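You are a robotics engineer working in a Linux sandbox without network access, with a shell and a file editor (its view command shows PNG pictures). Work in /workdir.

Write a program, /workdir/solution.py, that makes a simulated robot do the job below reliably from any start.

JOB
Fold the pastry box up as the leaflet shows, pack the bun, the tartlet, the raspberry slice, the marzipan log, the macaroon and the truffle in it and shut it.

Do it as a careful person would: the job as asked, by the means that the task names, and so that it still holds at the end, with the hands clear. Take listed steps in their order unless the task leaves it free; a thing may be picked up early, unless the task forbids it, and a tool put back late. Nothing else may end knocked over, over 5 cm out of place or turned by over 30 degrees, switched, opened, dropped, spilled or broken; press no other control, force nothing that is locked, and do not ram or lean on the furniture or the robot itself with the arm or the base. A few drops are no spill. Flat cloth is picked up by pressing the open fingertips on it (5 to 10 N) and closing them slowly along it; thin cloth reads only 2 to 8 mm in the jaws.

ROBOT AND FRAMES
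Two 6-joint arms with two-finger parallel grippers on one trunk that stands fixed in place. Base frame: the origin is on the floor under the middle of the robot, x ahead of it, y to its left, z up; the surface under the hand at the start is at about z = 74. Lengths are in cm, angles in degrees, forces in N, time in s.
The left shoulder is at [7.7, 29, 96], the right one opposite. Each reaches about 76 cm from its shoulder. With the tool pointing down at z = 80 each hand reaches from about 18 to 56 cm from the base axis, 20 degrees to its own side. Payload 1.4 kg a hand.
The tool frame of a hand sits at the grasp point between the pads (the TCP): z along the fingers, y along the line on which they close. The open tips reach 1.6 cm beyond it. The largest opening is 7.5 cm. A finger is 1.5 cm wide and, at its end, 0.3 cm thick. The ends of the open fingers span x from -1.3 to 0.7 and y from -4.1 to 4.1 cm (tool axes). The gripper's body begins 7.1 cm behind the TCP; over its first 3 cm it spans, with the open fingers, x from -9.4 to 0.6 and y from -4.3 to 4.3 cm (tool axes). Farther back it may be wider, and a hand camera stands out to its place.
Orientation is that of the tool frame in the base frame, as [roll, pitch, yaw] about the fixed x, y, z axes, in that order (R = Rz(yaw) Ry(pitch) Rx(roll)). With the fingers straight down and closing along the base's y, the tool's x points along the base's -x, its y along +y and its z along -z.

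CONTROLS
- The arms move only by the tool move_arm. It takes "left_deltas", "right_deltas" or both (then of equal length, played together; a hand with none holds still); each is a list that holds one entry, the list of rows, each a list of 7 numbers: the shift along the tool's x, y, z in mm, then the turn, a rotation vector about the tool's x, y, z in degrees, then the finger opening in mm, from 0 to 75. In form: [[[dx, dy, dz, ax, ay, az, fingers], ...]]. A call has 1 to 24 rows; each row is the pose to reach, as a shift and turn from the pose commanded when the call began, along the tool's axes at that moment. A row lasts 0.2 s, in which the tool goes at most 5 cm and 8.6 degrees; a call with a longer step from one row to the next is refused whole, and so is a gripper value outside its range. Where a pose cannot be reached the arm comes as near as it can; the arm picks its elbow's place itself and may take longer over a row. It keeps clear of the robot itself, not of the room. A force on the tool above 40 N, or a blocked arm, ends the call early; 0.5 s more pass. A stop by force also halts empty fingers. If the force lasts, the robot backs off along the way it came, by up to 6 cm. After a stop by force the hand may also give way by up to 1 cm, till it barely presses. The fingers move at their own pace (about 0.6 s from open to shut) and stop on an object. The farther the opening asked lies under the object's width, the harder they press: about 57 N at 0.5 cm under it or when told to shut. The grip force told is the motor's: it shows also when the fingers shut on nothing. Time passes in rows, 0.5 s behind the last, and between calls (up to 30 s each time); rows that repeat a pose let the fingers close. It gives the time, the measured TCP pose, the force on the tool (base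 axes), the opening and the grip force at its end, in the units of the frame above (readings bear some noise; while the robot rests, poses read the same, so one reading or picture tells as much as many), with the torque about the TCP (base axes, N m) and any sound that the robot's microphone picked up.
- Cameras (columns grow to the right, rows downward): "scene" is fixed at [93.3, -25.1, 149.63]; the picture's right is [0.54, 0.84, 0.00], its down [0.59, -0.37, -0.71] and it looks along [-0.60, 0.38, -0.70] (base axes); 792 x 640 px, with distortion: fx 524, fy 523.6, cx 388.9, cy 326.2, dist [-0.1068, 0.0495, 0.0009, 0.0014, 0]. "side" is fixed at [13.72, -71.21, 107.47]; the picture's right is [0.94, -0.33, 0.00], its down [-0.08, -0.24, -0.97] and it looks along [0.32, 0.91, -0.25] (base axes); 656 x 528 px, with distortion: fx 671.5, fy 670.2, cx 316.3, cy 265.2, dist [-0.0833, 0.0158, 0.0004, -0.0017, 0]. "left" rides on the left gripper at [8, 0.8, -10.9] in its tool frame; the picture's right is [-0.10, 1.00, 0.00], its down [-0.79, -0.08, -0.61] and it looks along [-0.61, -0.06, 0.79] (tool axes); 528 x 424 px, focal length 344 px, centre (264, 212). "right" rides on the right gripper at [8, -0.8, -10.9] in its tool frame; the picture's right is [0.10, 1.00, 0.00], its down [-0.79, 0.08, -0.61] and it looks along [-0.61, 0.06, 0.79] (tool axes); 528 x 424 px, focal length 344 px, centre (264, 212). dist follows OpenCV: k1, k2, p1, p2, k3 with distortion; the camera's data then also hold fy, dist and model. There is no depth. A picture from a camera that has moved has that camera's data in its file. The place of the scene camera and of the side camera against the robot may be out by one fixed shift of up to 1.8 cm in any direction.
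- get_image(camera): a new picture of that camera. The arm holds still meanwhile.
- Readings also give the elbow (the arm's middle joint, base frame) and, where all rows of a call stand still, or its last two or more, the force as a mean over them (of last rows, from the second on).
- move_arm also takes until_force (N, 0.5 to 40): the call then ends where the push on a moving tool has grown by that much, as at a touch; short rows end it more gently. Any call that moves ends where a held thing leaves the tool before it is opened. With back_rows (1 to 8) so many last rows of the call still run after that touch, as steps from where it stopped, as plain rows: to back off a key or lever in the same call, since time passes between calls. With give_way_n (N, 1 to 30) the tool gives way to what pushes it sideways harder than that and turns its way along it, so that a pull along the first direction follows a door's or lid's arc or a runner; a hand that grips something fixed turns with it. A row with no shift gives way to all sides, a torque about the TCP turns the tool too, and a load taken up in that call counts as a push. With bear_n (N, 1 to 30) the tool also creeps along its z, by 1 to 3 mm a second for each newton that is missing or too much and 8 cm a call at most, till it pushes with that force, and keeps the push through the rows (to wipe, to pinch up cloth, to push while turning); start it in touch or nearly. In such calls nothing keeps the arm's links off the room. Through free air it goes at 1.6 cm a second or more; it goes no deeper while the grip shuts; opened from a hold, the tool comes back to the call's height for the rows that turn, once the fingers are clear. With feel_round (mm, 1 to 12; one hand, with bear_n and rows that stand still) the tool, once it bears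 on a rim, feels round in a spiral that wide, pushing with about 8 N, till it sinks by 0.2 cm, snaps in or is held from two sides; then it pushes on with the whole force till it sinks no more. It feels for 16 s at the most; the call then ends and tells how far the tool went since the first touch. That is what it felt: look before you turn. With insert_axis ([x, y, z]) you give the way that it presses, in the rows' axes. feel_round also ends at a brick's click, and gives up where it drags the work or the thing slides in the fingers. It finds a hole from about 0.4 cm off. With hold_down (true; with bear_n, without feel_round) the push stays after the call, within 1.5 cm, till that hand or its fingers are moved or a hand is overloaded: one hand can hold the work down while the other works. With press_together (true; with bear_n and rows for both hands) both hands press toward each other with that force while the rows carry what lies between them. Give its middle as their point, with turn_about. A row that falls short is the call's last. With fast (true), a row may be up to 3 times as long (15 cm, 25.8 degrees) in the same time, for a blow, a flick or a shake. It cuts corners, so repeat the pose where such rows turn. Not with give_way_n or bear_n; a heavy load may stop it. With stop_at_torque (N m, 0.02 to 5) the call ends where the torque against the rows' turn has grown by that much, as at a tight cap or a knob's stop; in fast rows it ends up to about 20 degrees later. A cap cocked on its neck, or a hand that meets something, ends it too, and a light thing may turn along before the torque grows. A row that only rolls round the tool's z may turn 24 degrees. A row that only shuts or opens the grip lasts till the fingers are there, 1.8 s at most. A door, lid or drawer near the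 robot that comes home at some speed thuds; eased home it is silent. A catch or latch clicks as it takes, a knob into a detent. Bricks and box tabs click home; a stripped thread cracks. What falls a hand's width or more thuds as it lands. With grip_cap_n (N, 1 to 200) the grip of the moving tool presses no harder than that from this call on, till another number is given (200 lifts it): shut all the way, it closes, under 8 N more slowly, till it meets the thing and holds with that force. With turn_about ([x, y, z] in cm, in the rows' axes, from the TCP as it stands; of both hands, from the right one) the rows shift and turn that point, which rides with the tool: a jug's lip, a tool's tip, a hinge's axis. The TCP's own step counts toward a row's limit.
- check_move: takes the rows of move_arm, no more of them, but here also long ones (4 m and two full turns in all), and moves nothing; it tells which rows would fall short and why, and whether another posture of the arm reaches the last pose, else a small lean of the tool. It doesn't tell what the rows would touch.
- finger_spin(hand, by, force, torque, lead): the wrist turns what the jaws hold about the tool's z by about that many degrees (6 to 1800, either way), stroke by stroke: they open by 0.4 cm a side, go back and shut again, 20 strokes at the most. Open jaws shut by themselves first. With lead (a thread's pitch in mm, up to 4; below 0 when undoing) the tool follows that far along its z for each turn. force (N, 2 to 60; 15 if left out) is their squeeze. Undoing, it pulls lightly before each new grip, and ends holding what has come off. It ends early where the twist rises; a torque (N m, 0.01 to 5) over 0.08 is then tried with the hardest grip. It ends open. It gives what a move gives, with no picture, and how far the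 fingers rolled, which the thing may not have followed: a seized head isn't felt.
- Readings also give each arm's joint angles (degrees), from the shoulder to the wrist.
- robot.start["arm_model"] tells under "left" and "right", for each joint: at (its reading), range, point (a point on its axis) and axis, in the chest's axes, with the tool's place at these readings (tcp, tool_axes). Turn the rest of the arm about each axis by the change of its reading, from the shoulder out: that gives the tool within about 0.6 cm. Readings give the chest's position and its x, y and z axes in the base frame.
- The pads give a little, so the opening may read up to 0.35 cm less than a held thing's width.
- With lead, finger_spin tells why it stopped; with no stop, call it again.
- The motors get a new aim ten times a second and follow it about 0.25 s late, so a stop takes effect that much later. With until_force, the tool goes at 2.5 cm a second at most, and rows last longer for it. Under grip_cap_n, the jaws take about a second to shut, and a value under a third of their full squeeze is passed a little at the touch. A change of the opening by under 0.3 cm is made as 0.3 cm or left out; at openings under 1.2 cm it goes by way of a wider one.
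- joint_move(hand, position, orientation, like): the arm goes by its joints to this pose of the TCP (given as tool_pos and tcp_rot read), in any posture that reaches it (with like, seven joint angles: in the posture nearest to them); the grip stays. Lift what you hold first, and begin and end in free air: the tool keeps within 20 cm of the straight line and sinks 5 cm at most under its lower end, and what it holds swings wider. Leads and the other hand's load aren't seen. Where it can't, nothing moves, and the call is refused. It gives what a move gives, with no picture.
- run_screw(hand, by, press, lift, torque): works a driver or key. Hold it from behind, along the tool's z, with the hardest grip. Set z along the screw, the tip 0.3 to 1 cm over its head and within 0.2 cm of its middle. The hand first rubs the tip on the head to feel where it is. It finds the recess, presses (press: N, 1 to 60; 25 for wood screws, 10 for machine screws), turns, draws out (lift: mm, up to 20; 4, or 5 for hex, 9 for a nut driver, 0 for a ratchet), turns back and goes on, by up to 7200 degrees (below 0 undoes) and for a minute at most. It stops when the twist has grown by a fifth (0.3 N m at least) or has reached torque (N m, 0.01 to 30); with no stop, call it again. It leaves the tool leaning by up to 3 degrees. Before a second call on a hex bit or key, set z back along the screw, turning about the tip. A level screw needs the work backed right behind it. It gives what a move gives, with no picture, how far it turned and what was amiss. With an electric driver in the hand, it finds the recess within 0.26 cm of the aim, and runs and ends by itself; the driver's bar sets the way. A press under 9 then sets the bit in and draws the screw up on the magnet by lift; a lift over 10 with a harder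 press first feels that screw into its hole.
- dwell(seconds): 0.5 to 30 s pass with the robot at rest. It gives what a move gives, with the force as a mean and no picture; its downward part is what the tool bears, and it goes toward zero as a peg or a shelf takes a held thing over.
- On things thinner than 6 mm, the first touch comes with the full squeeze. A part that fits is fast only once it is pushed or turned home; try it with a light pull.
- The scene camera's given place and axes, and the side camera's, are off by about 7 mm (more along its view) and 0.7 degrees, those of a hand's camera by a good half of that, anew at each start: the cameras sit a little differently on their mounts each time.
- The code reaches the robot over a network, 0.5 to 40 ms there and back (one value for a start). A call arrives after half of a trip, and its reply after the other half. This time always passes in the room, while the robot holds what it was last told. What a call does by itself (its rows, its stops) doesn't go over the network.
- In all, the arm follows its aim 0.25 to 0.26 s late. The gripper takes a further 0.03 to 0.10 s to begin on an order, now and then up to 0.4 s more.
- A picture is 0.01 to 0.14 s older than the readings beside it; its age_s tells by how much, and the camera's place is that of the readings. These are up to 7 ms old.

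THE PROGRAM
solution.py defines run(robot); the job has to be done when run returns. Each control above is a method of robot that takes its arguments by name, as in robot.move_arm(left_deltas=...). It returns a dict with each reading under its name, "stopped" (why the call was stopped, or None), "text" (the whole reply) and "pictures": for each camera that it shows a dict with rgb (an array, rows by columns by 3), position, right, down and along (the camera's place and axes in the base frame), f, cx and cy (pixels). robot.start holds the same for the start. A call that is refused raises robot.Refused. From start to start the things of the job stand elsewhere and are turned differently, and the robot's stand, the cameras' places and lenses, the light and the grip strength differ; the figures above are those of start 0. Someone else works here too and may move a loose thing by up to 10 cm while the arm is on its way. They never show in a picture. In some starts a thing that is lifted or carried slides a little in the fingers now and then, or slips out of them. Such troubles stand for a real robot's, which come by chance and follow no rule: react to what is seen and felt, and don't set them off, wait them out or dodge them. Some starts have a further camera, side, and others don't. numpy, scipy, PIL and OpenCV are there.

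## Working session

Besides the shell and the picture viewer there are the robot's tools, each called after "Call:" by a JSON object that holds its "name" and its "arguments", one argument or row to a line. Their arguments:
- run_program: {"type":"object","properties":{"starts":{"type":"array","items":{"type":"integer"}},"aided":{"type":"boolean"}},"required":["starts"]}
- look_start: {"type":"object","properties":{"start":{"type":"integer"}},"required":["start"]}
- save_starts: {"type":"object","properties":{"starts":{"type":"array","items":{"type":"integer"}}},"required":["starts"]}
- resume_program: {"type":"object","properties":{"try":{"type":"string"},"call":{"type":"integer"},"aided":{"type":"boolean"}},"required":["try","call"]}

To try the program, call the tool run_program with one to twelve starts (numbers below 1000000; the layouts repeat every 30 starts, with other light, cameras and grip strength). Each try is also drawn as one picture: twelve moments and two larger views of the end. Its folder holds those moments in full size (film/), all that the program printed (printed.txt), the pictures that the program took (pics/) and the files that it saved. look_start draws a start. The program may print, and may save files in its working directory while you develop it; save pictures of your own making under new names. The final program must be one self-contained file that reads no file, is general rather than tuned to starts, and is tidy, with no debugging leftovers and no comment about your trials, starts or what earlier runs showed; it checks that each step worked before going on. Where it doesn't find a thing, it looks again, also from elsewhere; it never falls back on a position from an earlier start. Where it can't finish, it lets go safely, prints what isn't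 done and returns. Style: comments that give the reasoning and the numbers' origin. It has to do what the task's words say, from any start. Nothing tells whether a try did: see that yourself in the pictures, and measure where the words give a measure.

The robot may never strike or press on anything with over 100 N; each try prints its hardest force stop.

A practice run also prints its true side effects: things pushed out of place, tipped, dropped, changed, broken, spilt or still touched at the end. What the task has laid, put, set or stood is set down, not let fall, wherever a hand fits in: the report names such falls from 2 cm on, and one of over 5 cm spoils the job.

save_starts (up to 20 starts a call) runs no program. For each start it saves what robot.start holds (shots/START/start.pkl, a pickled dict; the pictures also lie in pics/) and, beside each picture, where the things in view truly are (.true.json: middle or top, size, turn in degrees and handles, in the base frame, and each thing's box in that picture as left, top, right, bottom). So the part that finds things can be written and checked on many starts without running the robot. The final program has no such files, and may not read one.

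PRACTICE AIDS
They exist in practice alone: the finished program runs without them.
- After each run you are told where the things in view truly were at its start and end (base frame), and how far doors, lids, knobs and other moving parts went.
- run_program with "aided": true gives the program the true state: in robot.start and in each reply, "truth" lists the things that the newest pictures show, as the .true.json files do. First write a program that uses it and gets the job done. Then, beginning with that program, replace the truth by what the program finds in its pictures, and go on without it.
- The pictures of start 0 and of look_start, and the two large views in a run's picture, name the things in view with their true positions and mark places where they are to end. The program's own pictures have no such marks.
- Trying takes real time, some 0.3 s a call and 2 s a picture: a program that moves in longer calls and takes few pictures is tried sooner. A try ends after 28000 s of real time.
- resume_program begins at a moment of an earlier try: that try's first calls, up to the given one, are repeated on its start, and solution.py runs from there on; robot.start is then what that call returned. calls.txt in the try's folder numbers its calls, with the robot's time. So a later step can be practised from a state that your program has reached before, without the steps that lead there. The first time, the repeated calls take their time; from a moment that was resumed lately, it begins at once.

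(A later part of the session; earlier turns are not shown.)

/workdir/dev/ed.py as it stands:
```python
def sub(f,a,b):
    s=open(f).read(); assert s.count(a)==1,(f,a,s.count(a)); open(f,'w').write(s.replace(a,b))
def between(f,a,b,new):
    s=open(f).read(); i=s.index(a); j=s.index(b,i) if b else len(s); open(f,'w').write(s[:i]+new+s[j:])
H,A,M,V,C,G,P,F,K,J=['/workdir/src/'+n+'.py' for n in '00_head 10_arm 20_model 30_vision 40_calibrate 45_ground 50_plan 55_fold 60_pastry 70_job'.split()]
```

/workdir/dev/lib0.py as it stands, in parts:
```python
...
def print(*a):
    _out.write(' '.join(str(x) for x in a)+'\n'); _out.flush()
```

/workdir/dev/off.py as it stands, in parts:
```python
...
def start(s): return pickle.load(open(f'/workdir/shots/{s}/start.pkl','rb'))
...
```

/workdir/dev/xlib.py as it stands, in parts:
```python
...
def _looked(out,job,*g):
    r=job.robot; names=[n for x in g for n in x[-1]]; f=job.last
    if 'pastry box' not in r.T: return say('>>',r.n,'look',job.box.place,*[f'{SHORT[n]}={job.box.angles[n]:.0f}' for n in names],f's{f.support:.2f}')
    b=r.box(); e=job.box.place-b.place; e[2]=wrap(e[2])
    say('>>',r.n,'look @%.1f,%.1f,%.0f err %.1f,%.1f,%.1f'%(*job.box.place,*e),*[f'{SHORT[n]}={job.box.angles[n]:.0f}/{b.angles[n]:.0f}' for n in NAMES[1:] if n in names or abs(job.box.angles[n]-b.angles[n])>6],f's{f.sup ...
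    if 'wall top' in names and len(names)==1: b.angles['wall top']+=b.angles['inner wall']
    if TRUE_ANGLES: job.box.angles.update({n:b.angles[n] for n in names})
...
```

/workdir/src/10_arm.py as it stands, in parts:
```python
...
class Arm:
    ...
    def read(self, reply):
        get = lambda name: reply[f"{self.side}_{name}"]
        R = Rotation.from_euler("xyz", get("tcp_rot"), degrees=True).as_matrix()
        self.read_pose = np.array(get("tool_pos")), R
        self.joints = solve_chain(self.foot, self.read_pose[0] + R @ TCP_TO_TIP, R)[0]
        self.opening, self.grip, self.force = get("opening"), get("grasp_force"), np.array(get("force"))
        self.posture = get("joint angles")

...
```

```bash
cd /workdir; cat src/70_job.py src/80_run.py
```

```text
# ----------------------------------------------------------------------------------------- the job

def sweep(name, top=102):
    return [{name: angle} for angle in range(0, top, 3)]


SIDES = "left side", "right side"
LOCKED = {"front wall": 90, "wall top": 82, "inner wall": 98, **dict.fromkeys((*SIDES, "left front ear", "right front ear"), 90)}
FRONTS = [LOCKED] + [{"front wall": front, "wall top": top, "inner wall": inner} for front in range(0, 90, 5)
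                     for top, inner in ((45, 0), (53, 0), (61, 0), (68, 2), (68, 10), (68, 20), (68, 30), (68, 40), (68, 50))]
# The wings must stand square to pass inside the side walls; the lid's flap gets a finger's help.
LID_FOLDS = {"left lid wing": 86, "right lid wing": 86, "lid flap": 74}
SHUT = {"back wall": 88, "lid": 91}
LIDS = [SHUT] + [{"back wall": back, "lid": lid} for back in range(0, 88, 4) for lid in range(0, min(back + 9, 80), 4)]


class Job(Body):
    def __init__(self, robot):
        super().__init__(robot)
        self.box = self.mount = self.ground = None
        self.pastries = {}           # where each was last seen or put
        self.doubted = []            # the spots from which the box didn't look as expected
        self.checked = False         # whether a look has just shown that the box has stayed

    # ------------------------------------------------------------------------------------ moving

    def hook(self):
        return self.box.angles["wall top"] + self.box.angles["inner wall"]

    def lid(self):
        return self.box.angles["back wall"] + self.box.angles["lid"]

    def height(self):
        """How high the hands travel."""
        return max(11, self.box.marks()[:, 2].max() + 5) if self.box else 11

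    def fits(self, arm, step, spare=3):
        return arm.margin(*self.box.step(step)[:2]) > spare

    def act(self, arm, steps, pace=0.7, **options):
        self.move(arm, [self.box.step(step) for step in steps], pace, **options)

    def park(self, arm, aside=40):
        """Up and off to the arm's own side, out of the other's way."""
        out = turn(UP, aside if arm is self.left else -aside) @ X
        goal = Step(arm.foot + 24 * out, pointing_down(np.cross(UP, out)), 0)
        if np.linalg.norm(arm.pose()[0] - goal.tip) > 3:
            self.travel(arm, goal, self.height(), grip_cap_n=FREE_GRIP)

    def approach(self, arm, step, check=True):
        """To a pose near the box, with a last picture on the way: it tells whether the box is still
        there, and takes out what the calibration leaves in this posture.  If a closer look brings the
        hand back to the same spot, that picture's doubt is overruled."""
        hover = self.box.step(hovering(step))
        self.travel(arm, hover, self.height(), grip_cap_n=FREE_GRIP)
        if check:
            fit = fit_box([self.view(arm)], self.box, blurs=(5, 3.5, 2.5, 2, 1.5), roam=0.25)
            if fit.support > 0.55 and np.linalg.norm((fit.box.place - self.box.place)[:2]) < 0.8:
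                self.box = fit.box
            elif fit.count > 50 and all(np.linalg.norm(hover.tip - tip) > 1.5 for tip in self.doubted[-3:]):
                self.doubted.append(hover.tip)
                raise Trouble("the box seems to have been moved")
        self.act(arm, [step], 0.6)
        self.settle(arm, self.box.step(step))

    def retreat(self):
        """Lets go of whatever the hands hold, and draws them back the way they point.  Once they have
        room they open wide, lest a folded wall spring apart between them and come along."""
        for arm in (self.right, self.left):
            for _ in range(3):
                tip, R = arm.pose()
                if tip[2] > TABLE + self.height() - 2:
                    break
                loose, wide = (min(arm.opening + 2, 7.5), 7.5) if arm.opening > 0.08 else (0, 0)
                back = lambda far, up, opening: Step(tip - far * R[:, 2] + up * UP, R, opening)
                with suppress(Trouble):
                    self.move(arm, [back(0, 0.3, loose)] * 4 + [back(2, 0.3, loose)] + [back(2, 0.3, wide)] * 3
                              + [back(5, 0, wide), back(5, 3, wide)], 0.4, grip_cap_n=FREE_GRIP)
                    break

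    def until(self, done, attempt, guesses, what, tries=6):
        """Makes attempts, with a look after each, until the pictures show that it is done."""
        for _ in range(tries):
            if done():
                return
            try:
                attempt()
            except Trouble:
                self.retreat()
            self.look(*guesses)
        if not done():
            raise GiveUp(what)

    # ----------------------------------------------------------------------------------- looking

    def view(self, arm=None):
        """A new picture from that hand's camera, or else from the scene camera."""
        camera = arm.side if arm else "scene"
        reply = self.robot.get_image(camera=camera)
        self.heard += reply["text"]
        return View(reply["pictures"][camera], arm, [a for a in (self.left, self.right) if a is not arm], self.mount)

    def survey(self, target, wanted, shunned=()):
        """Two pictures of the target from the left hand that show the wanted points, as far apart as may be
        along both axes of the box, so that no edge moves along both lines of sight."""
        arm, marks, poses = self.left, self.box.point(self.box.marks()[::4]), []
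        for azimuth, lean, distance in grid(np.arange(0, 360, 15), (-10, 0, 14), (33, 40)):
            step = sighting(arm, target, azimuth, lean, distance)
            hand, eye = hand_points(arm, step), step.tip + step.R @ arm.camera_place
            if (arm.margin(step.tip, step.R) > 4 and np.linalg.norm(hand[:, None] - marks, axis=2).min() > 5
                    and self.ground.room_for(np.zeros((1, 3)), hand - TABLE * UP)[0] > 4
                    and all(np.linalg.norm(step.tip - view.tip) > 6 for view in shunned)):
                shown = in_picture((wanted - eye) @ step.R @ arm.camera_axes).mean()
                poses.append((step, unit(target - eye) @ self.box.R * (33 / distance) ** 0.5, shown))
        if not poses:
            return []
        steps, ways, shown = zip(*poses)
        worth = np.prod(abs(np.array(ways)[:, None] - ways)[..., :2], -1) * (np.outer(shown, shown) + 0.01) ** 2
        views = []
        for step in sorted((steps[k] for k in np.unravel_index(worth.argmax(), worth.shape)),
                           key=lambda step: abs(arm.joints_for(step.tip, step.R)[0] - arm.joints).max()):
            with suppress(Trouble):
                self.travel(arm, step, self.height(), grip_cap_n=FREE_GRIP)
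            views.append(self.view(arm))
        return views

    def look(self, *guesses):
        """Finds the box's place, and for each list of guesses the angles of the creases that it names."""
        creases = [name for group in guesses for name in group[-1]]
        spot = np.mean([crease_of(name)[0] for name in creases or ["base"]], 0) * 0.6 + 2 * UP
        wanted = np.isin(MARK_PANEL, [NAMES.index(name) for name in carried_by(creases or ["base"])]) & (MARK_KIND == CUT)
        with suppress(Trouble):
            self.park(self.right)
        views, box = [], self.box
        for attempt in range(4):
            views = views[-2:] + self.survey(box.point(spot), box.point(box.marks()[wanted]), views)
            fit = make_out(views, box, guesses)
            self.last = fit
            if fit.support > 0.55 and fit.doubt[:2].max() < 0.3:
                self.box = fit.box
                return
            if fit.support > 0.5:
                box = Box(fit.box.place, box.angles)
            if attempt % 2 == 0 and fit.support <= 0.5:   # it may have been moved far: ask the scene camera
                with suppress(Trouble):
                    self.park(self.left)
                box = self.box = find_box([self.view()], box, 15, 60, 1.2, creases, play=(0.01, 0.01)).box
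                views = []
        raise GiveUp("the box can't be made out")

    def calibrate(self, arm, doubt):
        views = []
        for step in calibration_steps(arm, self.box):
            with suppress(Trouble):
                self.travel(arm, step, self.height())
            views.append(self.view(arm))
        box = calibrate_from(arm, views, self.box, doubt)
        self.box = box or self.box
        return box is not None

    def get_bearings(self):
        """Finds the blank, calibrates the left arm and the scene camera on it, and maps the table."""
        views = [View(self.robot.start["pictures"]["scene"], None, (self.left, self.right))]
        for aside in (40, 15, 30, 0):
            self.park(self.right, aside)
            views.append(self.view())
            first = find_box(views[-1:], Box((40, 17, 0)), 30, 180, 1.5, play=(0.01, 0.01))
            self.box = first.box.copy()
            calibrated = first.support > 0.45 and self.calibrate(self.left, [1.5] * 3)
            self.park(self.left)
            self.park(self.right, -15)
            views.append(self.view())
            again = fit_box(views[-1:], first.box, play=(0.01, 0.01))
            if calibrated and again.support > 0.45 and np.linalg.norm((again.box.place - first.box.place)[:2]) < 1:
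                break
        else:
            raise GiveUp("the blank can't be made out")
        # The scene camera's true pose is the one from which the blank shows where the hand has found it.
        view, R = views[-1], self.box.R @ again.box.R.T
        view.eye, view.axes = self.box.origin + R @ (view.eye - again.box.origin), R @ view.axes
        fit = fit_box([view], self.box, play=(0.8, 2), roam=0.01)
        self.mount = fit.eye, fit.axes
        for view in views:
            view.eye, view.axes = self.mount
        self.ground = Ground(views, self.box)
        self.park(self.right)

    # ----------------------------------------------------------------------------------- sliding

    def make_room(self, *needs):
        """Slides the box to where it suits the needs, unless it does already.  Gives the way for each.
        A slide ends up to 0.7 cm off its aim, so in a tight place the next one would do no better."""
        for enough in (0.55, 0.2, 0.05, -np.inf):
            worth, ways = comfort(self.ground, self.box, self.box.place[None], needs)
            walls = self.handles((0, -4, 4))
            if worth[0] > enough or not walls:
                break
            grips = [hinge.gripping(angle, 0, 2.5) for hinge, angle in walls]
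            best, grip, path = plan_slide(self.ground, self.box, self.left, grips, needs)
            if best < worth[0] + 0.25 or worth[0] > 0.2 and np.linalg.norm((path[-1] - path[0]) * [1, 1, 0.3]) < 2:
                break
            try:
                self.slide(*walls[grip], path)
            except Trouble:
                self.retreat()
            self.look()
        return [way[0] for way in ways]

    def handles(self, offsets):
        """Grips on the side walls that stand.  They fold a wall a little further in, since one that is
        held open keeps that."""
        return [(hinge._replace(point=tuple(hinge.point + along * Y)), min(self.box.angles[name] + 6, 90)) for name in SIDES
                for hinge in hinges(name) for along in offsets if self.box.angles[name] > 45]

    def take_side(self, hinge, angle):
        self.approach(self.left, hinge.gripping(angle, 3.4, 6.5))
        self.act(self.left, [hinge.gripping(angle, 3.4, 2.5)] + [hinge.gripping(angle, 0, 2.5)] * 4, 0.5)
        if self.left.opening < 0.08:
            raise Trouble("the fingers missed the side wall")

    def slide(self, hinge, angle, path):
        """Takes the box by a side wall and slides it along the path."""
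        arm, at = self.left, lambda opening, depth=2.5: hinge.gripping(angle, opening, depth)
        self.park(self.right)
        self.take_side(hinge, angle)
        self.move(arm, [Box(place).step(at(0)) for place in path])
        self.box.place = path[-1]
        self.settle(arm, self.box.step(at(0)))
        self.act(arm, [at(3)] * 3 + [at(3, 8)])

    # ------------------------------------------------------------------------------- the folds

    def flap_need(self, name, stage, top=134):
        """The poses for a flap that is still flat (stage 0), raised a little (1) or standing (2)."""
        length, top = FLAPS[name][2], 118 if "wing" in name or name == "wall top" else top
        poses = [lambda h: pinch_poses(h, length), lambda h: overfold_poses(h, length, top), lambda h: flatten_poses(h, length)]
        return Need(self.left, {hinge: sum((p(hinge) for p in poses[stage:3 if "wing" in name else 2]), []) for hinge in hinges(name)})

    def fold_flap(self, name, least):
        """Folds a flap till it rests at `least` or more, or nearly so if the hardest fold is repeated in vain.
        Pinches alone leave it under 48 degrees.  Only a wing that stands can be straddled to flatten it."""
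        length, angle, guesses, hardest, jams = FLAPS[name][2], lambda: self.box.angles[name], sweep(name, 49), 0, 0

        def attempt():
            nonlocal hardest, jams
            stage = 0 if angle() < 17 else 2 if angle() > 62 and "wing" in name else 1
            hardest += angle() > 62
            if stage:
                guesses[:] = sweep(name)
            hinge, = self.make_room(self.flap_need(name, stage, min(least / 0.62 + 12, 134)))
            if stage == 0:
                jams += 1                        # unless it gets through
                pinch_up(self, hinge, length, angle(), jams - 1)
                jams -= 1
            elif stage == 1:
                overfold(self, hinge, length, angle(), 141)
            else:
                flatten(self, hinge, length, angle())

        self.until(lambda: angle() >= least - 2 * max(hardest - 1, 0), attempt, [guesses], f"the {name} isn't folded", 15)

    def fold_sides(self):
        """The side that is easier where the blank lies comes first: it is the handle to slide it by."""
        ease = lambda name: comfort(self.ground, self.box, self.box.place[None], [self.flap_need(name, 0, 95)])[0][0]
        first, second = sorted(SIDES, key=ease, reverse=True)
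        self.fold_flap(first, 50)
        for name in (second, first):
            self.fold_flap(name, 78)

    def calibrate_right(self):
        self.make_room(hold_need(self.right, -16.5, -45), *(ear_need(self.left, name) for name in EARS))
        for _ in range(3):
            self.park(self.left)
            if self.calibrate(self.right, [0.01] * 3):
                return
            self.look()
        raise GiveUp("the right hand can't make out the box")

    def fold_ears(self):
        unfolded = lambda: [name for name in EARS if self.box.angles[name] < (85 if "back" in name else 68)]

        def attempt():
            names = unfolded()
            hold, *flips = self.make_room(hold_need(self.right, -16.5, -45), *(ear_need(self.left, name) for name in names))
            self.park(self.left)
            hold_down(self, self.right, hold)
            for name, flip in zip(names, flips):
                fold_ear(self, name, flip)
            let_go(self, self.right, hold)

        self.until(lambda: not unfolded(), attempt, [sweep(name, 112) for name in EARS], "the ears aren't folded in", 5)

    def crease_hook(self):
        def attempt():
            if self.hook() < 34:
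                grip, hold, way = self.make_room(*scoop_needs(self))
                self.park(self.left)
                scoop_hook(self, grip, hold, way)
                self.park(self.right)
                let_go(self, self.left, hold)
            else:
                hinge, = self.make_room(self.flap_need("wall top", 1))
                overfold(self, hinge, 5.37, self.hook(), 118, least=2.2)

        self.until(lambda: self.hook() > 54, attempt, [sweep("wall top")], "the inner wall isn't creased", 8)

    def fold_front(self):
        """A wall whose tabs have missed their slots looks locked for a minute or two, so it takes the click, too."""
        angles, guesses = lambda: self.box.angles, [guess for guess in FRONTS if guess["inner wall"] <= 10]

        def attempt():
            front = angles()["front wall"]
            if front >= 40:
                guesses[:] = FRONTS
            hold, way = self.make_room(hold_need(self.left, 2, 28), front_need(self.right))
            self.park(self.right)
            hold_down(self, self.left, hold)
            (lift_front if front < 17 else raise_front if front < 40 else lock_front)(self, way)
            self.park(self.right)
            let_go(self, self.left, hold)

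        self.heard = ""
        self.until(lambda: angles()["front wall"] > 80 and self.hook() > 165 and "click" in self.heard, attempt, [guesses],
                   "the front wall isn't locked", 12)
        self.box.angles.update(LOCKED)

    def fold_back(self):
        def attempt():
            flip, skew, hold, *_ = self.make_room(*lid_needs(self), *pack_needs(self))
            self.park(self.left)
            hold_down(self, self.right, hold)
            if self.lid() < 13:
                lift_lid(self, flip)
            else:
                raise_back(self, skew)
            let_go(self, self.right, hold)

        self.until(lambda: self.lid() > 40, attempt, [LIDS], "the back wall isn't folded")

    # ---------------------------------------------------------------------------------- packing

    def look_down(self, spot):
        """A picture of the spot between the right hand's open fingers, from as nearly above as the arm can come."""
        arm, marks, poses = self.right, self.box.point(self.box.marks()), []
        for azimuth, lean in grid(np.arange(0, 360, 15), range(-25, 36, 10)):
            step = sighting(arm, np.r_[spot[:2], BOARD_TOP], azimuth, lean, 33)._replace(opening=7.5)
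            if arm.margin(step.tip, step.R) > 4 and clearance(arm, step, marks) > 4:
                poses.append((abs(lean + 15) + abs(arm.joints_for(step.tip, step.R)[0][5]) / 20, step))
        if poses:
            with suppress(Trouble):
                self.travel(arm, min(poses, key=lambda pose: pose[0])[1], self.height(), grip_cap_n=FREE_GRIP)
        return self.view(arm)

    def left_out(self):
        """The pastries that the scene camera sees outside the box, in the right arm's reach."""
        for arm in (self.left, self.right):
            self.park(arm)
        found = find_pastries(self.view(), self.right.foot[:2] + (39, 22), 36, self.box)
        return {name: place for name, place in found.items() if place[0] > self.ground.edge and not self.box.holds(place[:3])}

    def spots_for(self, name, everywhere):
        """Where the pastry was last seen, where the scene camera sees it, and then the box and all the table in reach."""
        if name in self.pastries:
            yield self.pastries[name]
        yield from (place for other, place in self.left_out().items() if other == name)
        if everywhere:
            yield self.box.place
            yield from (self.right.foot + reach * turn(UP, way)[:, 0] for reach in (42, 56, 25) for way in range(-15, 66, 20))

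    def locate(self, name, everywhere):
        """A pastry is measured near the middle of a picture.  Those still to be packed are noted on the way."""
        later = list(PASTRIES)[list(PASTRIES).index(name) + 1:]
        for spot in self.spots_for(name, everywhere):
            for _ in range(2):
                found = find_pastries(self.look_down(spot), spot, 20, self.box)
                self.pastries.update({other: found[other] for other in found if other in later and not self.box.holds(found[other][:3])})
                if name not in found:
                    break
                if np.linalg.norm(found[name][:2] - spot[:2]) < 5:
                    self.pastries[name] = found[name]
                    return found[name]
                spot = found[name]

    def slot(self, name):
        return np.r_[self.box.point(slot_of(name)[:3]), self.box.place[2] + 90]

    def box_has_stayed(self):
        """The scene camera tells this best; the hand's stands in where an arm is in its way."""
        fits = (fit_box([self.view(arm)], self.box, play=(0.01, 0.01)) for arm in (None, self.right))
        return any(fit.support > 0.57 and fit.count > 50 and np.linalg.norm((fit.box.place - self.box.place) * [1, 1, 0.1]) < 1
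                   for fit in fits)

    def transfer(self, name, take, put):
        """If the box has been moved meanwhile, the pastry goes back to where it was."""
        place, slot, put = pick_up(self, name, take), self.slot(name), (put[0] + self.box.place[2], put[1])
        trusted, self.checked = self.checked, False
        try:
            carry(self, grip_step(slot, *put, 0))
            if trusted or self.box_has_stayed():
                return set_down(self, name, slot, put)
        except Trouble:
            self.wait(0.7)                       # emptied fingers take that long to shut
            if self.right.opening < EMPTY:
                self.pastries[name] = np.r_[self.right.pose()[0][:2], place[2:]]
                raise
        carry(self, grip_step(place, *take, 0))
        set_down(self, name, place, take)
        before = self.box.place
        self.look()
        self.checked = np.linalg.norm((self.box.place - before)[:2]) < 0.7
        raise Trouble("the way into the box wasn't clear")

    def pack(self, name):
        """The walls' shade can hide a pastry.  So one that the fingers have left on the box's floor counts
        as packed unless it is seen elsewhere."""
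        placed, self.pastries = False, self.pastries or self.left_out()
        for _ in range(7):
            if not placed:
                self.make_room(*lid_needs(self), *pack_needs(self))
                self.park(self.left)
            place = self.locate(name, everywhere=not placed)
            if place is None:
                if placed:
                    return
                raise GiveUp(f"the {name} can't be found")
            inside = self.box.holds(place[:3])
            if inside and (placed or np.linalg.norm((place - self.slot(name))[:2]) < 1.5):
                return
            worth, take, put = choose_grip(self, name, place)
            if inside and worth < 0.2:
                return
            if take is None:
                raise GiveUp(f"the {name} is out of reach")
            try:
                placed = False
                self.transfer(name, take, put)
                placed = True
            except Trouble:
                self.retreat()
        raise GiveUp(f"the {name} won't go into the box")

    def pack_strays(self):
        """A last look round, in case one has come out again or the box was moved under it."""
        for name, place in self.left_out().items():
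            found = find_pastries(self.look_down(place), place, 5, self.box, 1.5 * SURE)
            if name in found and not self.box.holds(found[name][:3]):
                self.pastries[name] = found[name]
                self.pack(name)

    def shut(self):
        def attempt():
            _, skew, _, way = self.make_room(*lid_needs(self))
            self.park(self.left)
            shut_lid(self, skew, way)

        self.until(lambda: self.lid() > 172, attempt, [LIDS], "the box isn't shut", 5)


def run(robot):
    job = Job(robot)
    steps = [("find the blank", job.get_bearings), ("fold the sides", job.fold_sides),
             ("calibrate the right arm", job.calibrate_right), ("fold the ears", job.fold_ears),
             ("crease the inner wall", job.crease_hook), ("lock the front wall", job.fold_front),
             *((f"fold the {name}", partial(job.fold_flap, name, least)) for name, least in LID_FOLDS.items()),
             ("fold the back wall", job.fold_back),
             *((f"pack the {name}", partial(job.pack, name)) for name in PASTRIES),
             ("check that all are packed", job.pack_strays), ("shut the box", job.shut)]
    # Each step goes by what it sees, so after a mishap it can simply begin again.
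    mishaps = 0
    while steps:
        try:
            steps[0][1]()
            steps.pop(0)
        except (Trouble, GiveUp) as reason:
            job.retreat()
            mishaps += 1
            if isinstance(reason, GiveUp) or mishaps > 6:
                print(f"Stopped: {reason}.  Not done: {', '.join(what for what, _ in steps)}.")
                break
    else:
        print("The box is folded, packed and shut.")
    for arm in (job.right, job.left):
        with suppress(Trouble):
            job.park(arm)
```

```bash
cd /workdir; grep -n "last" dev/xlib.py; grep -n "_looked" -A22 dev/xlib.py | head -70; cat dev/build.py; awk 'length>130' src/*.py | wc -l; awk 'length>120' src/*.py | wc -l; awk 'length>140' src/*.py
```

```text
18:    r=job.robot; names=[n for x in g for n in x[-1]]; f=job.last
17:def _looked(out,job,*g):
18-    r=job.robot; names=[n for x in g for n in x[-1]]; f=job.last
19-    if 'pastry box' not in r.T: return say('>>',r.n,'look',job.box.place,*[f'{SHORT[n]}={job.box.angles[n]:.0f}' for n in names],f's{f.support:.2f}')
20-    b=r.box(); e=job.box.place-b.place; e[2]=wrap(e[2])
21-    say('>>',r.n,'look @%.1f,%.1f,%.0f err %.1f,%.1f,%.1f'%(*job.box.place,*e),*[f'{SHORT[n]}={job.box.angles[n]:.0f}/{b.angles[n]:.0f}' for n in NAMES[1:] if n in names or abs(job.box.angles[n]-b.angles[n])>6],f's{f.support:.2f}')
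22-    if 'wall top' in names and len(names)==1: b.angles['wall top']+=b.angles['inner wall']
23-    if TRUE_ANGLES: job.box.angles.update({n:b.angles[n] for n in names})
24:_trace(Job,'look',after=_looked)
25-_trace(Job,'slide',before=lambda job,h,a,path: say('>>',job.robot.n,'slide',_short([h]),path[-1].round(0),len(path)))
26-_trace(globals(),'plan_slide',after=lambda out,*a: say('>> plan %.2f'%out[0]))
27-_trace(globals(),'comfort',after=lambda out,g,b,p,n: len(p)==1 and out[0][0]<.55 and say('>> comfort %.2f'%out[0][0]))
28-_trace(Job,'calibrate',after=lambda out,job,arm,d: say('>>',job.robot.n,'cal',arm.side,out,arm.calibration[:9].round(1)))
29-_trace(globals(),'solve_calibration',after=lambda out,arm,s,*a: say('>> mis',out[2].round(1)))
30-_trace(Job,'approach',before=lambda *a: None)
31-def _bear(out,job):
32-    r=job.robot
33-    if 'pastry box' in r.T: r.offset=job.box.place-r.box().place; r.offset[2]=wrap(r.offset[2])
34-    say('>> bearings',job.box.place,r.offset,'edge',job.ground.edge)
35-_trace(Job,'get_bearings',after=_bear)
36-def _true(job,n):
37-    t=job.robot.T.get(n); return None if t is None else np.r_[t['centre'][:2]+job.robot.offset[:2],t['foot_top_z'][0],t['yaw']]
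38-def _perr(job,n,p):
39-    t=_true(job,n)
40-    if t is None or p is None: return ''
41-    e=p-t; e[3]=wrap(2*e[3])/2*(n in LONG); k=job.robot.T[n]['tilt']
42-    return ('e%.1f,%.1f'%tuple(e[:2]) if abs(e[:2]).max()>.65 else '')+(' z%.1f'%e[2] if abs(e[2])>.25 else '')+(' a%.0f'%e[3] if abs(e[3])>10 else '')+(' tilt%d'%k if k>5 else '')
43-_trace(Job,'locate',after=lambda out,job,n,**k: say('>> P',job.robot.n,n[:3],'?' if out is None else ('in ' if job.box.holds(out[:3]) else '')+_perr(job,n,out)))
44-_trace(globals(),'choose_grip',after=lambda out,job,n,p: say('>> grip %.2f'%out[0],out[1] and np.round(out[1]),out[2]) or out[0]<.6 and say('>> P grip%.1f'%out[0]))
45-_trace(globals(),'pick_up',after=lambda out,job,n,w: say('>> P pick',_perr(job,n,out),'o%.1f'%job.right.opening),before=lambda *a:None)
46-_trace(globals(),'carry',before=lambda *a:None)
import sys,glob,pickle,base64
src=''.join(open(f).read() for f in sorted(glob.glob('/workdir/src/*.py')))
res=None
if len(sys.argv)>2:
    d=glob.glob(f'/workdir/runs/{sys.argv[2]}*')[0]; M=pickle.load(open(d+'/marks.pkl','rb'))
    if sys.argv[3].isdigit():
        n=int(sys.argv[3]); D=pickle.loads(max([m for m in M.values() if m[0]<=n],key=lambda m:m[0])[1]); log=pickle.load(open(d+'/log.pkl','rb'))
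        st=[e for e in log if e[0]==n+1][0][4]; D['T']=[e for e in log if e[0]==n][0][5]; D['box']=(st['place'],st['angles']); D['arms']=st.get('arms') or [dict(calibration=c,sure=False) for c in st['cal']]; b=pickle.dumps(D)
    else: n,b=M[sys.argv[3]]
    res=(n,base64.b64encode(b).decode()); print('resume',d.split('/')[-1],n)
code=src+open('/workdir/dev/wrap.py').read()+open('/workdir/dev/xlib.py').read()+f'\nRESUME={res!r}\n'+open(f'/workdir/dev/{sys.argv[1]}.py').read()
compile(code,'s','exec'); open('/workdir/solution.py','w').write(code)
33
76
    spread = np.r_[[roam, roam, 3 * roam], [4 if name in ("wall top", "inner wall") else 15 for name in loose], np.tile(np.repeat(play, 3), len(views))]
    best = np.argmax(np.minimum(worth, 1.1) - 0.1 * np.log1p(costs.min(0)[goals] / 30) - costs.min(0)[goals] / 1000 - np.linalg.norm((places[goals] - HOME) / [40, 40, 100], axis=1))
    job.act(arm, [hinge.step(-inside, 0.8, roll, min(arm.opening + 1.5, 7.5), -1), hinge.step(-inside, 2.5, 10, 7.5, -1), hinge.step(-inside, 7, 0, 7.5, -1)],
    return Hinge((flip * (2.3 - 0.1 * skew), y, 0), (0, -1, 0), flip, skew).step(0, HALF_CARD - sink(press) if press else 2, roll, 0, 0, press)
    return Step(np.array([9.15 * sx, 7.82 * sy, z]) + along * (3.4 if flip > 0 else 4.8), pointing_down(flip * np.cross(UP, along)), opening)
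            Need(job.right, {(flip, skew): [tucker_step((flip, skew), *p) for p in ((-10, 4), (-6.4, 6.9))] for skew in SKEWS for flip in FLIPS})]
                worth = min(worth, clearance(arm, step, points) + 0.4) - abs(askew) / 80 - abs(arm.joints_for(step.tip, step.R)[0][5]) / 2000
```

```bash
cd /workdir; cp -r src /tmp/src_before_tidy
python - <<'E'
exec(open('dev/ed.py').read())
sub(J,"            self.last = fit\n","")
s=open('dev/xlib.py').read()
s=s.replace("f=job.last","f=_LAST[0]").replace("def _looked(out,job,*g):","_LAST=[None]\n_trace(globals(),'make_out',after=lambda out,*a: _LAST.__setitem__(0,out))\ndef _looked(out,job,*g):")
open('dev/xlib.py','w').write(s)
E
sed -n 1,16p dev/xlib.py; grep -n '' src/*.py | awk -F: '{l=$0; sub(/^[^:]*:[0-9]*:/,"",l); if (length(l)>120) print $1":"$2": "length(l)}' | tr '\n' ' ' | sed 's#src/##g'
cat src/*.py > /tmp/all.py; python - <<'E'
import ast,re,collections
s=open('/tmp/all.py').read(); t=ast.parse(s)
names=collections.Counter(re.findall(r'[A-Za-z_][A-Za-z_0-9]*',s))
defs=set()
for n in ast.walk(t):
    if isinstance(n,(ast.FunctionDef,ast.ClassDef)): defs.add(n.name)
    if isinstance(n,ast.Name) and isinstance(n.ctx,ast.Store): defs.add(n.id)
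    if isinstance(n,ast.Attribute) and isinstance(n.ctx,ast.Store): defs.add(n.attr)
    if isinstance(n,ast.alias): defs.add(n.asname or n.name)
print('\nonce:',[d for d in defs if names[d]<2])
for f in ast.walk(t):
    if isinstance(f,ast.FunctionDef):
        loads={n.id for n in ast.walk(f) if isinstance(n,ast.Name) and isinstance(n.ctx,ast.Load)}
        st={n.id for n in ast.walk(f) if isinstance(n,ast.Name) and isinstance(n.ctx,ast.Store)}|{a.arg for a in f.args.args}
        u=st-loads-{'_','self'}
        if u: print(f.name,u)
E
```

```text
# tracing of the real program
def _trace(owner,name,after=None,before=None):
    f=owner[name] if isinstance(owner,dict) else getattr(owner,name)
    def g(*a,**k):
        if before: before(*a,**k)
        try: out=f(*a,**k)
        except Trouble as e:
            if before: say('>> Trouble in',name,str(e)[:110])
            raise
        if after: after(out,*a,**k)
        return out
    if isinstance(owner,dict): owner[name]=g
    else: setattr(owner,name,g)
def _short(a): return ' '.join((f'H{x.point[0]:.0f},{x.point[1]:.0f}f{x.flip}' if isinstance(x,Hinge) else f'{x:.0f}' if isinstance(x,float) else x.side if isinstance(x,Arm) else str(x)) for x in a)
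for _n in('pinch_up','overfold','flatten','fold_ear','hold_down','scoop_hook','lift_front','raise_front','lock_front','lift_lid','raise_back','shut_lid'):
    _trace(globals(),_n,before=lambda job,*a,_n=_n,**k: say('>>',job.robot.n,_n,_short(a)))
10_arm.py:98: 122 10_arm.py:114: 133 10_arm.py:115: 123 10_arm.py:116: 125 10_arm.py:132: 140 10_arm.py:141: 138 10_arm.py:161: 132 10_arm.py:169: 124 10_arm.py:197: 140 10_arm.py:204: 140 10_arm.py:232: 128 30_vision.py:27: 121 30_vision.py:44: 121 30_vision.py:79: 125 30_vision.py:80: 127 30_vision.py:152: 152 30_vision.py:211: 121 30_vision.py:231: 126 30_vision.py:239: 138 40_calibrate.py:77: 125 50_plan.py:18: 136 50_plan.py:39: 129 50_plan.py:58: 127 50_plan.py:70: 181 55_fold.py:36: 132 55_fold.py:40: 123 55_fold.py:82: 132 55_fold.py:83: 132 55_fold.py:86: 129 55_fold.py:94: 158 55_fold.py:99: 133 55_fold.py:106: 131 55_fold.py:118: 139 55_fold.py:129: 121 55_fold.py:152: 124 55_fold.py:155: 131 55_fold.py:161: 143 55_fold.py:181: 135 55_fold.py:188: 141 55_fold.py:192: 138 55_fold.py:227: 121 55_fold.py:232: 123 55_fold.py:251: 128 55_fold.py:281: 125 55_fold.py:288: 135 55_fold.py:330: 126 55_fold.py:408: 126 55_fold.py:409: 134 55_fold.py:412: 146 60_pastry.py:35: 128 60_pastry.py:59: 130 60_pastry.py:79: 134 60_pastry.py:85: 139 60_pastry.py:116: 127 60_pastry.py:154: 138 60_pastry.py:161: 127 60_pastry.py:162: 125 65_pack.py:20: 139 65_pack.py:36: 131 65_pack.py:49: 126 65_pack.py:54: 128 65_pack.py:59: 141 70_job.py:8: 129 70_job.py:10: 126 70_job.py:131: 122 70_job.py:211: 124 70_job.py:235: 128 70_job.py:236: 135 70_job.py:259: 122 70_job.py:283: 124 70_job.py:322: 123 70_job.py:358: 126 70_job.py:361: 122 70_job.py:367: 126 70_job.py:375: 137 70_job.py:389: 127 
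once: []
attempt {'hardest'}
```

```bash
cd /workdir; cat > dev/wrapl.py <<'E'
import tokenize,io,glob,ast
W=120
def once(src):
    lines=src.split('\n'); toks=list(tokenize.generate_tokens(io.StringIO(src).readline))
    stack=[]; cands={}
    for i,t in enumerate(toks):
        ln=t.start[0]
        if t.type==tokenize.OP and t.string in ')]}': stack.pop()
        if stack and t.type not in (tokenize.NL,tokenize.COMMENT) and toks[i-1].end[0]==ln and toks[i-1].end[1]<t.start[1]:
            pr=None
            if t.string=='for': pr=0
            elif t.string in('if','else','and','or'): pr=0.3
            elif toks[i-1].string==',': pr=0.5
            elif t.string in('+','-') and toks[i+1].start[1]>t.end[1]: pr=0.8
            elif t.string in('*','&'): pr=0.95 if toks[i+1].start[1]>t.end[1] else None
            if pr is not None: cands.setdefault(ln,[]).append((len(stack)+pr,t.start[1],stack[-1]))
        if t.type==tokenize.OP and t.string in '([{': stack.append(t.end[1])
    for ln,l in enumerate(lines,1):
        if len(l)>W:
            ok=[(p,-c,c,ind) for p,c,ind in cands.get(ln,[]) if c-1<=W and ind+len(l)-c<=W and c-ind>12 and (len(l)-c>6)]
            if ok:
                p,_,c,ind=min(ok)
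                lines[ln-1:ln]=[l[:c].rstrip(),' '*ind+l[c:]]
                return '\n'.join(lines)
for f in sorted(glob.glob('src/*.py')):
    s0=s=open(f).read()
    while (n:=once(s)): s=n
    assert ast.dump(ast.parse(s))==ast.dump(ast.parse(s0))
    open(f,'w').write(s)
    for k,l in enumerate(s.split('\n'),1):
        if len(l)>W: print(f,k,l)
E
python dev/wrapl.py; diff -r /tmp/src_before_tidy src | grep '^>' | cut -c3-
```

```text
src/10_arm.py 146         q = self.joints_for(step.tip, step.R)[0] if step.force is not None and step.force.any() else self.nearest_joints(step.tip, step.R)
src/10_arm.py 241                                                     orientation=Rotation.from_matrix(R).as_euler("xyz", degrees=True).tolist()))
src/55_fold.py 249     _, y, z = crease * Y + length * forward(angle) + HALF_CARD * forward(angle - 90) - 1.3 * forward(max(angle, 90 - lean))
src/55_fold.py 299     _, y, z = 0.68 * forward(90 + top) + 3.9 * forward(90 + top + inner) + HALF_CARD * forward(top + inner) + [0, 0.15, 4.81]
src/70_job.py 371         """Where the pastry was last seen, where the scene camera sees it, and then the box and all the table in reach."""
        return [tip + part @ R.T for part in hand] + [np.r_[a + link, b + link]
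                                                      for a, b in zip(joints[1:4], joints[2:5])]
        balls = [(joints[3], 7), (joints[4], 7), (tip + R @ self.camera_place, 5)] + [(tip + R @ [-4.4, y, -10], 6)
                                                                                      for y in (4, -4)]
        return np.min([np.minimum(np.hypot(np.maximum(p[..., 0] - PLATFORM[0], 0),
                                           np.maximum(p[..., 2] - PLATFORM[1], 0)),
                                  np.linalg.norm((p - self.foot)[..., :2], axis=-1) - 5) - radius
                       for p, radius in balls], 0)
            tips, turns = tip + changes[:, :1] * out, Rotation.from_rotvec(changes[:, 1:] * np.cross(out, UP),
                                                                           degrees=True).as_matrix() @ R
                yield from ((p0 + (p - p0) * share, R0 @ turn(change, share), opening)
                            for share in np.arange(1, count + 1) / count)
        return [[*map(float, 10 * R0.T @ (p - p0)), *map(float, turn_vector(R0.T @ R)),
                 float(np.clip(10 * opening, 0, 75))]
        plans = {a: a.rows([(*a.command(step), step.opening) for step in todo], pace)
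                 for a, todo in ((arm, steps), (other, along)) if todo}
                    reply = self.take(self.robot.move_arm(**{a.side + "_deltas": [a.deltas(rows)]
                                                             for a, rows in parts.items()}, **options))
            self.eye, self.axes = mount or (np.array(picture["position"], float),
                                            u @ vt)    # the given axes are rounded
        parts = [part for arm in others
                 for part in arm.parts()] + [grid((0, PLATFORM[0]), (-42, 42), (88, PLATFORM[1]))]
    beside *= (np.sign((beside * np.cross(along, turns[MARK_PANEL, :,
                                                       2])).sum(1)) / np.linalg.norm(beside, axis=1))[:, None]
    return P, beside, np.isinf(ray_hits(eye, P + 0.6 * beside, turns,
                                        shifts).min(0)) & ((MARK_KIND == CUT) | ~flat_marks(box))
    spread = np.r_[[roam, roam, 3 * roam], [4 if name in ("wall top", "inner wall") else 15 for name in loose],
                   np.tile(np.repeat(play, 3), len(views))]
        inner, outer = (view.project((box.origin + (P + s * out) @ turn(UP, yaw).T).astype(np.float32)
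                                     + shifts[:, None])
    places = [place for view in views
              for place in search_box(view, box, span, swing, pitch, 4 - min(len(views), 2), unknown)]
    boxes = sorted((Box(box.place, {**box.angles, **guess}) for guess in guesses),
                   key=lambda guess: -score_box(views, guess, unknown, 3))
    steps = [step for step in steps if arm.margin(step.tip, step.R) > 6
             and hand_points(arm, step)[:, 2].min() > TABLE + 9.5]
    points = [(x, sign * (half + y), z) for x, y, z in ((0, 0.3, 0), (0, 1.4, -3.5), (0, 2.8, -8), (-9.4, 2.8, -7))
              for sign in (1, -1)]
                    parts.append((places[live, 0] + (rotations(UP, places[live, 2]) @ step.at)[:, 0]
                                  - ground.edge) / COMFORT[2])
    a, b = (np.concatenate([np.moveaxis(index, k, 0)[part].ravel() for k in range(3)])
            for part in (slice(-1), slice(1, None)))
    best = np.argmax(np.minimum(worth, 1.1) - 0.1 * np.log1p(costs.min(0)[goals] / 30) - costs.min(0)[goals] / 1000
                     - np.linalg.norm((places[goals] - HOME) / [40, 40, 100], axis=1))
        return self.step(depth * cos(angle), depth * sin(angle), angle - 90, opening,
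                         press=press)._replace(at=np.array(self.point))
    return step._replace(tip=np.r_[step.tip[:2], max(step.tip[2], 7.5 + abs(step.R[2, 1]) * step.opening / 2)],
                         force=None)
    job.act(arm, [pinch_step(hinge, inside, -3, snug, 7, -0.3, 0)] * 2
            + [pinch_step(hinge, inside, -3, snug, firm, -0.7, 0)], 0.25)
    job.act(arm, [pinch_step(hinge, inside, -3, snug, firm, -0.7, squeeze - 6)._replace(opening=shut)] * 4, 0.3,
            grip_cap_n=squeeze)
        steps = [pinch_step(hinge, inside, roll, arm.opening, press, inward=press + squeeze - 28)
                 for press in range(22, 15, -1)]
    job.act(arm, [hinge.step(-inside, 0.8, roll, min(arm.opening + 1.5, 7.5), -1),
                  hinge.step(-inside, 2.5, 10, 7.5, -1), hinge.step(-inside, 7, 0, 7.5, -1)],
    return [hinge.step(length + 1.5, 2, -12, 5, 1), hinge.gripping(78, 0), hinge.gripping(top, 0, press=6),
            hinge.gripping(90, 4, 8)]
    lean = next((a for a in np.arange(np.clip(70 - angle, 0, 25), 0, -2)
                 if job.fits(arm, hinge.step(length + 1, 3, -a, 5, 1))), 0)
    job.act(arm, [hinge.gripping(90 - lean, 0, (z + opening / 2 * sin(lean)) / cos(lean))] * 2
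            + [hinge.gripping(90 - lean, 0, depth)] * 3)
            + [hinge.gripping(loose, 4, depth)] * 2
            + [hinge.gripping(loose, 4, length + 1.5), hinge.gripping(90, 4, 8)])
    job.act(job.left, [at(angle, 1, 0, 1.2), at(angle, 0.2, 0, 1.2), at(angle, low, 16, 1.2),
                       at(angle, low, 16, 0.6)], 0.3)
    job.act(job.left, [at(top, 0.2)] * 2 + [at(a, 0.5) for a in np.linspace(top, 90, 5)]
            + [at(90, 1, 0, 1), at(90, 7, 0, 1)], 0.5)
    return Hinge((flip * (2.3 - 0.1 * skew), y, 0), (0, -1, 0), flip, skew).step(0, HALF_CARD - sink(press) if press
                                                                                 else 2, roll, 0, 0, press)
EARS = {"right back ear": (1, 1, 153), "left back ear": (-1, 1, 153), "left front ear": (-1, -1, 150),
        "right front ear": (1, -1, 150)}
    return Step(np.array([9.15 * sx, 7.82 * sy, z]) + along * (3.4 if flip > 0 else 4.8),
                pointing_down(flip * np.cross(UP, along)), opening)
    return Need(arm, {flip: [ear_step(name, flip, 0, 3, 7.5)]
                      + [ear_step(name, flip, a, 0) for a in np.linspace(0, EARS[name][2] - 6, 6)]
    return Hinge((0, 0, 0), (0, -1, 0), *way).step(-y, z, -lean, opening, 1, 0,
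                                                   0)._replace(force=inward * Y - down * UP)
    poses = lambda way: [scoop_step(way, -22, 6, 48, 4.5), scoop_step(way, -22, 0.8, 48, 4.5),
                         scoop_step(way, *under_hook(98))]
        return [hook_step(way, 0, 62, 4, 7), hook_step(way, 0, 62, 0), hook_step(way, 58, 90, 0),
                scoop_step(way, -14.5, 0.8, 40, 7.5),
    stages = [(50, 0, 4), (90, 0, 3), (90, 15, 3), (75, 0, 3), (90, 0, 4), (90, 20, 5), (90, 40, 5), (90, 55, 4),
              (90, 67, 3)]
    pushes = lambda skew: behind_lid(skew, 18) + [raising_step(skew, 115)] + [shutting_step(skew, a)
                                                                              for a in (100, 160, 192)]
    return [Need(job.left, {flip: [flap_step(flip, 0, 4, 6)] + [flap_step(flip, back, 0) for back in (0, 30, 60)]
                            for flip in FLIPS}),
            Need(job.right, {(flip, skew): [tucker_step((flip, skew), *p) for p in ((-10, 4), (-6.4, 6.9))]
                             for skew in SKEWS for flip in FLIPS})]
    "bun": round_pastry((-4.3, 3), [(2.2, 0), (2.5, .5), (2.4, 1.2), (1.7, 1.8), (.9, 2)], CRUST,
                        (circle(0.35, 2, 60), ICING)),
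    return np.exp(-0.5 * (((seen - colours) / ([0.3, 0.055, 0.08]
                                               + abs(colours) * [0, 0.05, 0.22])) ** 2).sum(-1).min(0)).mean(1)
    pixels = [ring_round(view, name, places)] + [view.project(places[:, None, :3] + p @ rotations(UP, -places[:, 3]))
                                                 for p in points]
        gains = [like(skin - cast, colour) - (colour is not ICING) * like(ring - cast, colour[:1])
                 for skin, colour in zip(skins, colours)]
            return (corners[:, None]
                    + sides[:, None] * np.arange(0.1, 1, 0.2)[:, None]).reshape(-1, 2), sides.repeat(5, 0) / 5
    return spots[(sample(view.free, view.project(spots + UP)[None])[0] > 0.9)
                 & (ray_hits(eye, tops, *placements(box.angles)).min(0) > 1)]
    for sure, name, place in sorted((c for name in PASTRIES for c in candidates(view, name, spots, box)),
                                    key=lambda c: -c[0]):
        if sure > least and name not in found and all(np.linalg.norm((place - other)[:2]) > 3.5
                                                      for other in found.values()):
    wedge = np.max([z, x - 0.7, (1.28 * z - 0.6 - x) / 1.62, -9.4 - x,
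                    (abs(y) + 0.36 * z - step.opening / 2 - 0.3) / 1.06, abs(y) - 5], 0)
    return Need(arm, {way: [step, hovering(step)]
                      for way, step in ways.items() if room[way] > min(max(room.values()), 0.1) - 0.5})
    points = np.concatenate([box.point(box.marks())]
                            + [points_of(*item) for item in job.pastries.items() if item[0] != name])
    for heading, askew in grid((place[3], place[3] + 180),
                               range(-24, 25, 8)) if name in LONG else grid(range(0, 360, 10), [0]):
                worth = min(worth, clearance(arm, step, points)
                            + 0.4) - abs(askew) / 80 - abs(arm.joints_for(step.tip, step.R)[0][5]) / 2000
LOCKED = {"front wall": 90, "wall top": 82, "inner wall": 98,
          **dict.fromkeys((*SIDES, "left front ear", "right front ear"), 90)}
                     for top, inner in ((45, 0), (53, 0), (61, 0), (68, 2), (68, 10), (68, 20), (68, 30), (68, 40),
                                        (68, 50))]
        wanted = np.isin(MARK_PANEL, [NAMES.index(name)
                                      for name in carried_by(creases or ["base"])]) & (MARK_KIND == CUT)
        return [(hinge._replace(point=tuple(hinge.point + along * Y)), min(self.box.angles[name] + 6, 90))
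                for name in SIDES
        poses = [lambda h: pinch_poses(h, length), lambda h: overfold_poses(h, length, top),
                 lambda h: flatten_poses(h, length)]
        return Need(self.left, {hinge: sum((p(hinge) for p in poses[stage:3 if "wing" in name else 2]), [])
                                for hinge in hinges(name)})
        self.until(lambda: angle() >= least - 2 * max(hardest - 1, 0), attempt, [guesses],
                   f"the {name} isn't folded", 15)
            hold, *flips = self.make_room(hold_need(self.right, -16.5, -45),
                                          *(ear_need(self.left, name) for name in names))
        self.until(lambda: angles()["front wall"] > 80 and self.hook() > 165
                   and "click" in self.heard, attempt, [guesses],
        return {name: place for name, place in found.items() if place[0] > self.ground.edge
                and not self.box.holds(place[:3])}
            yield from (self.right.foot + reach * turn(UP, way)[:, 0] for reach in (42, 56, 25)
                        for way in range(-15, 66, 20))
                self.pastries.update({other: found[other]
                                      for other in found if other in later and not self.box.holds(found[other][:3])})
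        return any(fit.support > 0.57 and fit.count > 50
                   and np.linalg.norm((fit.box.place - self.box.place) * [1, 1, 0.1]) < 1
```

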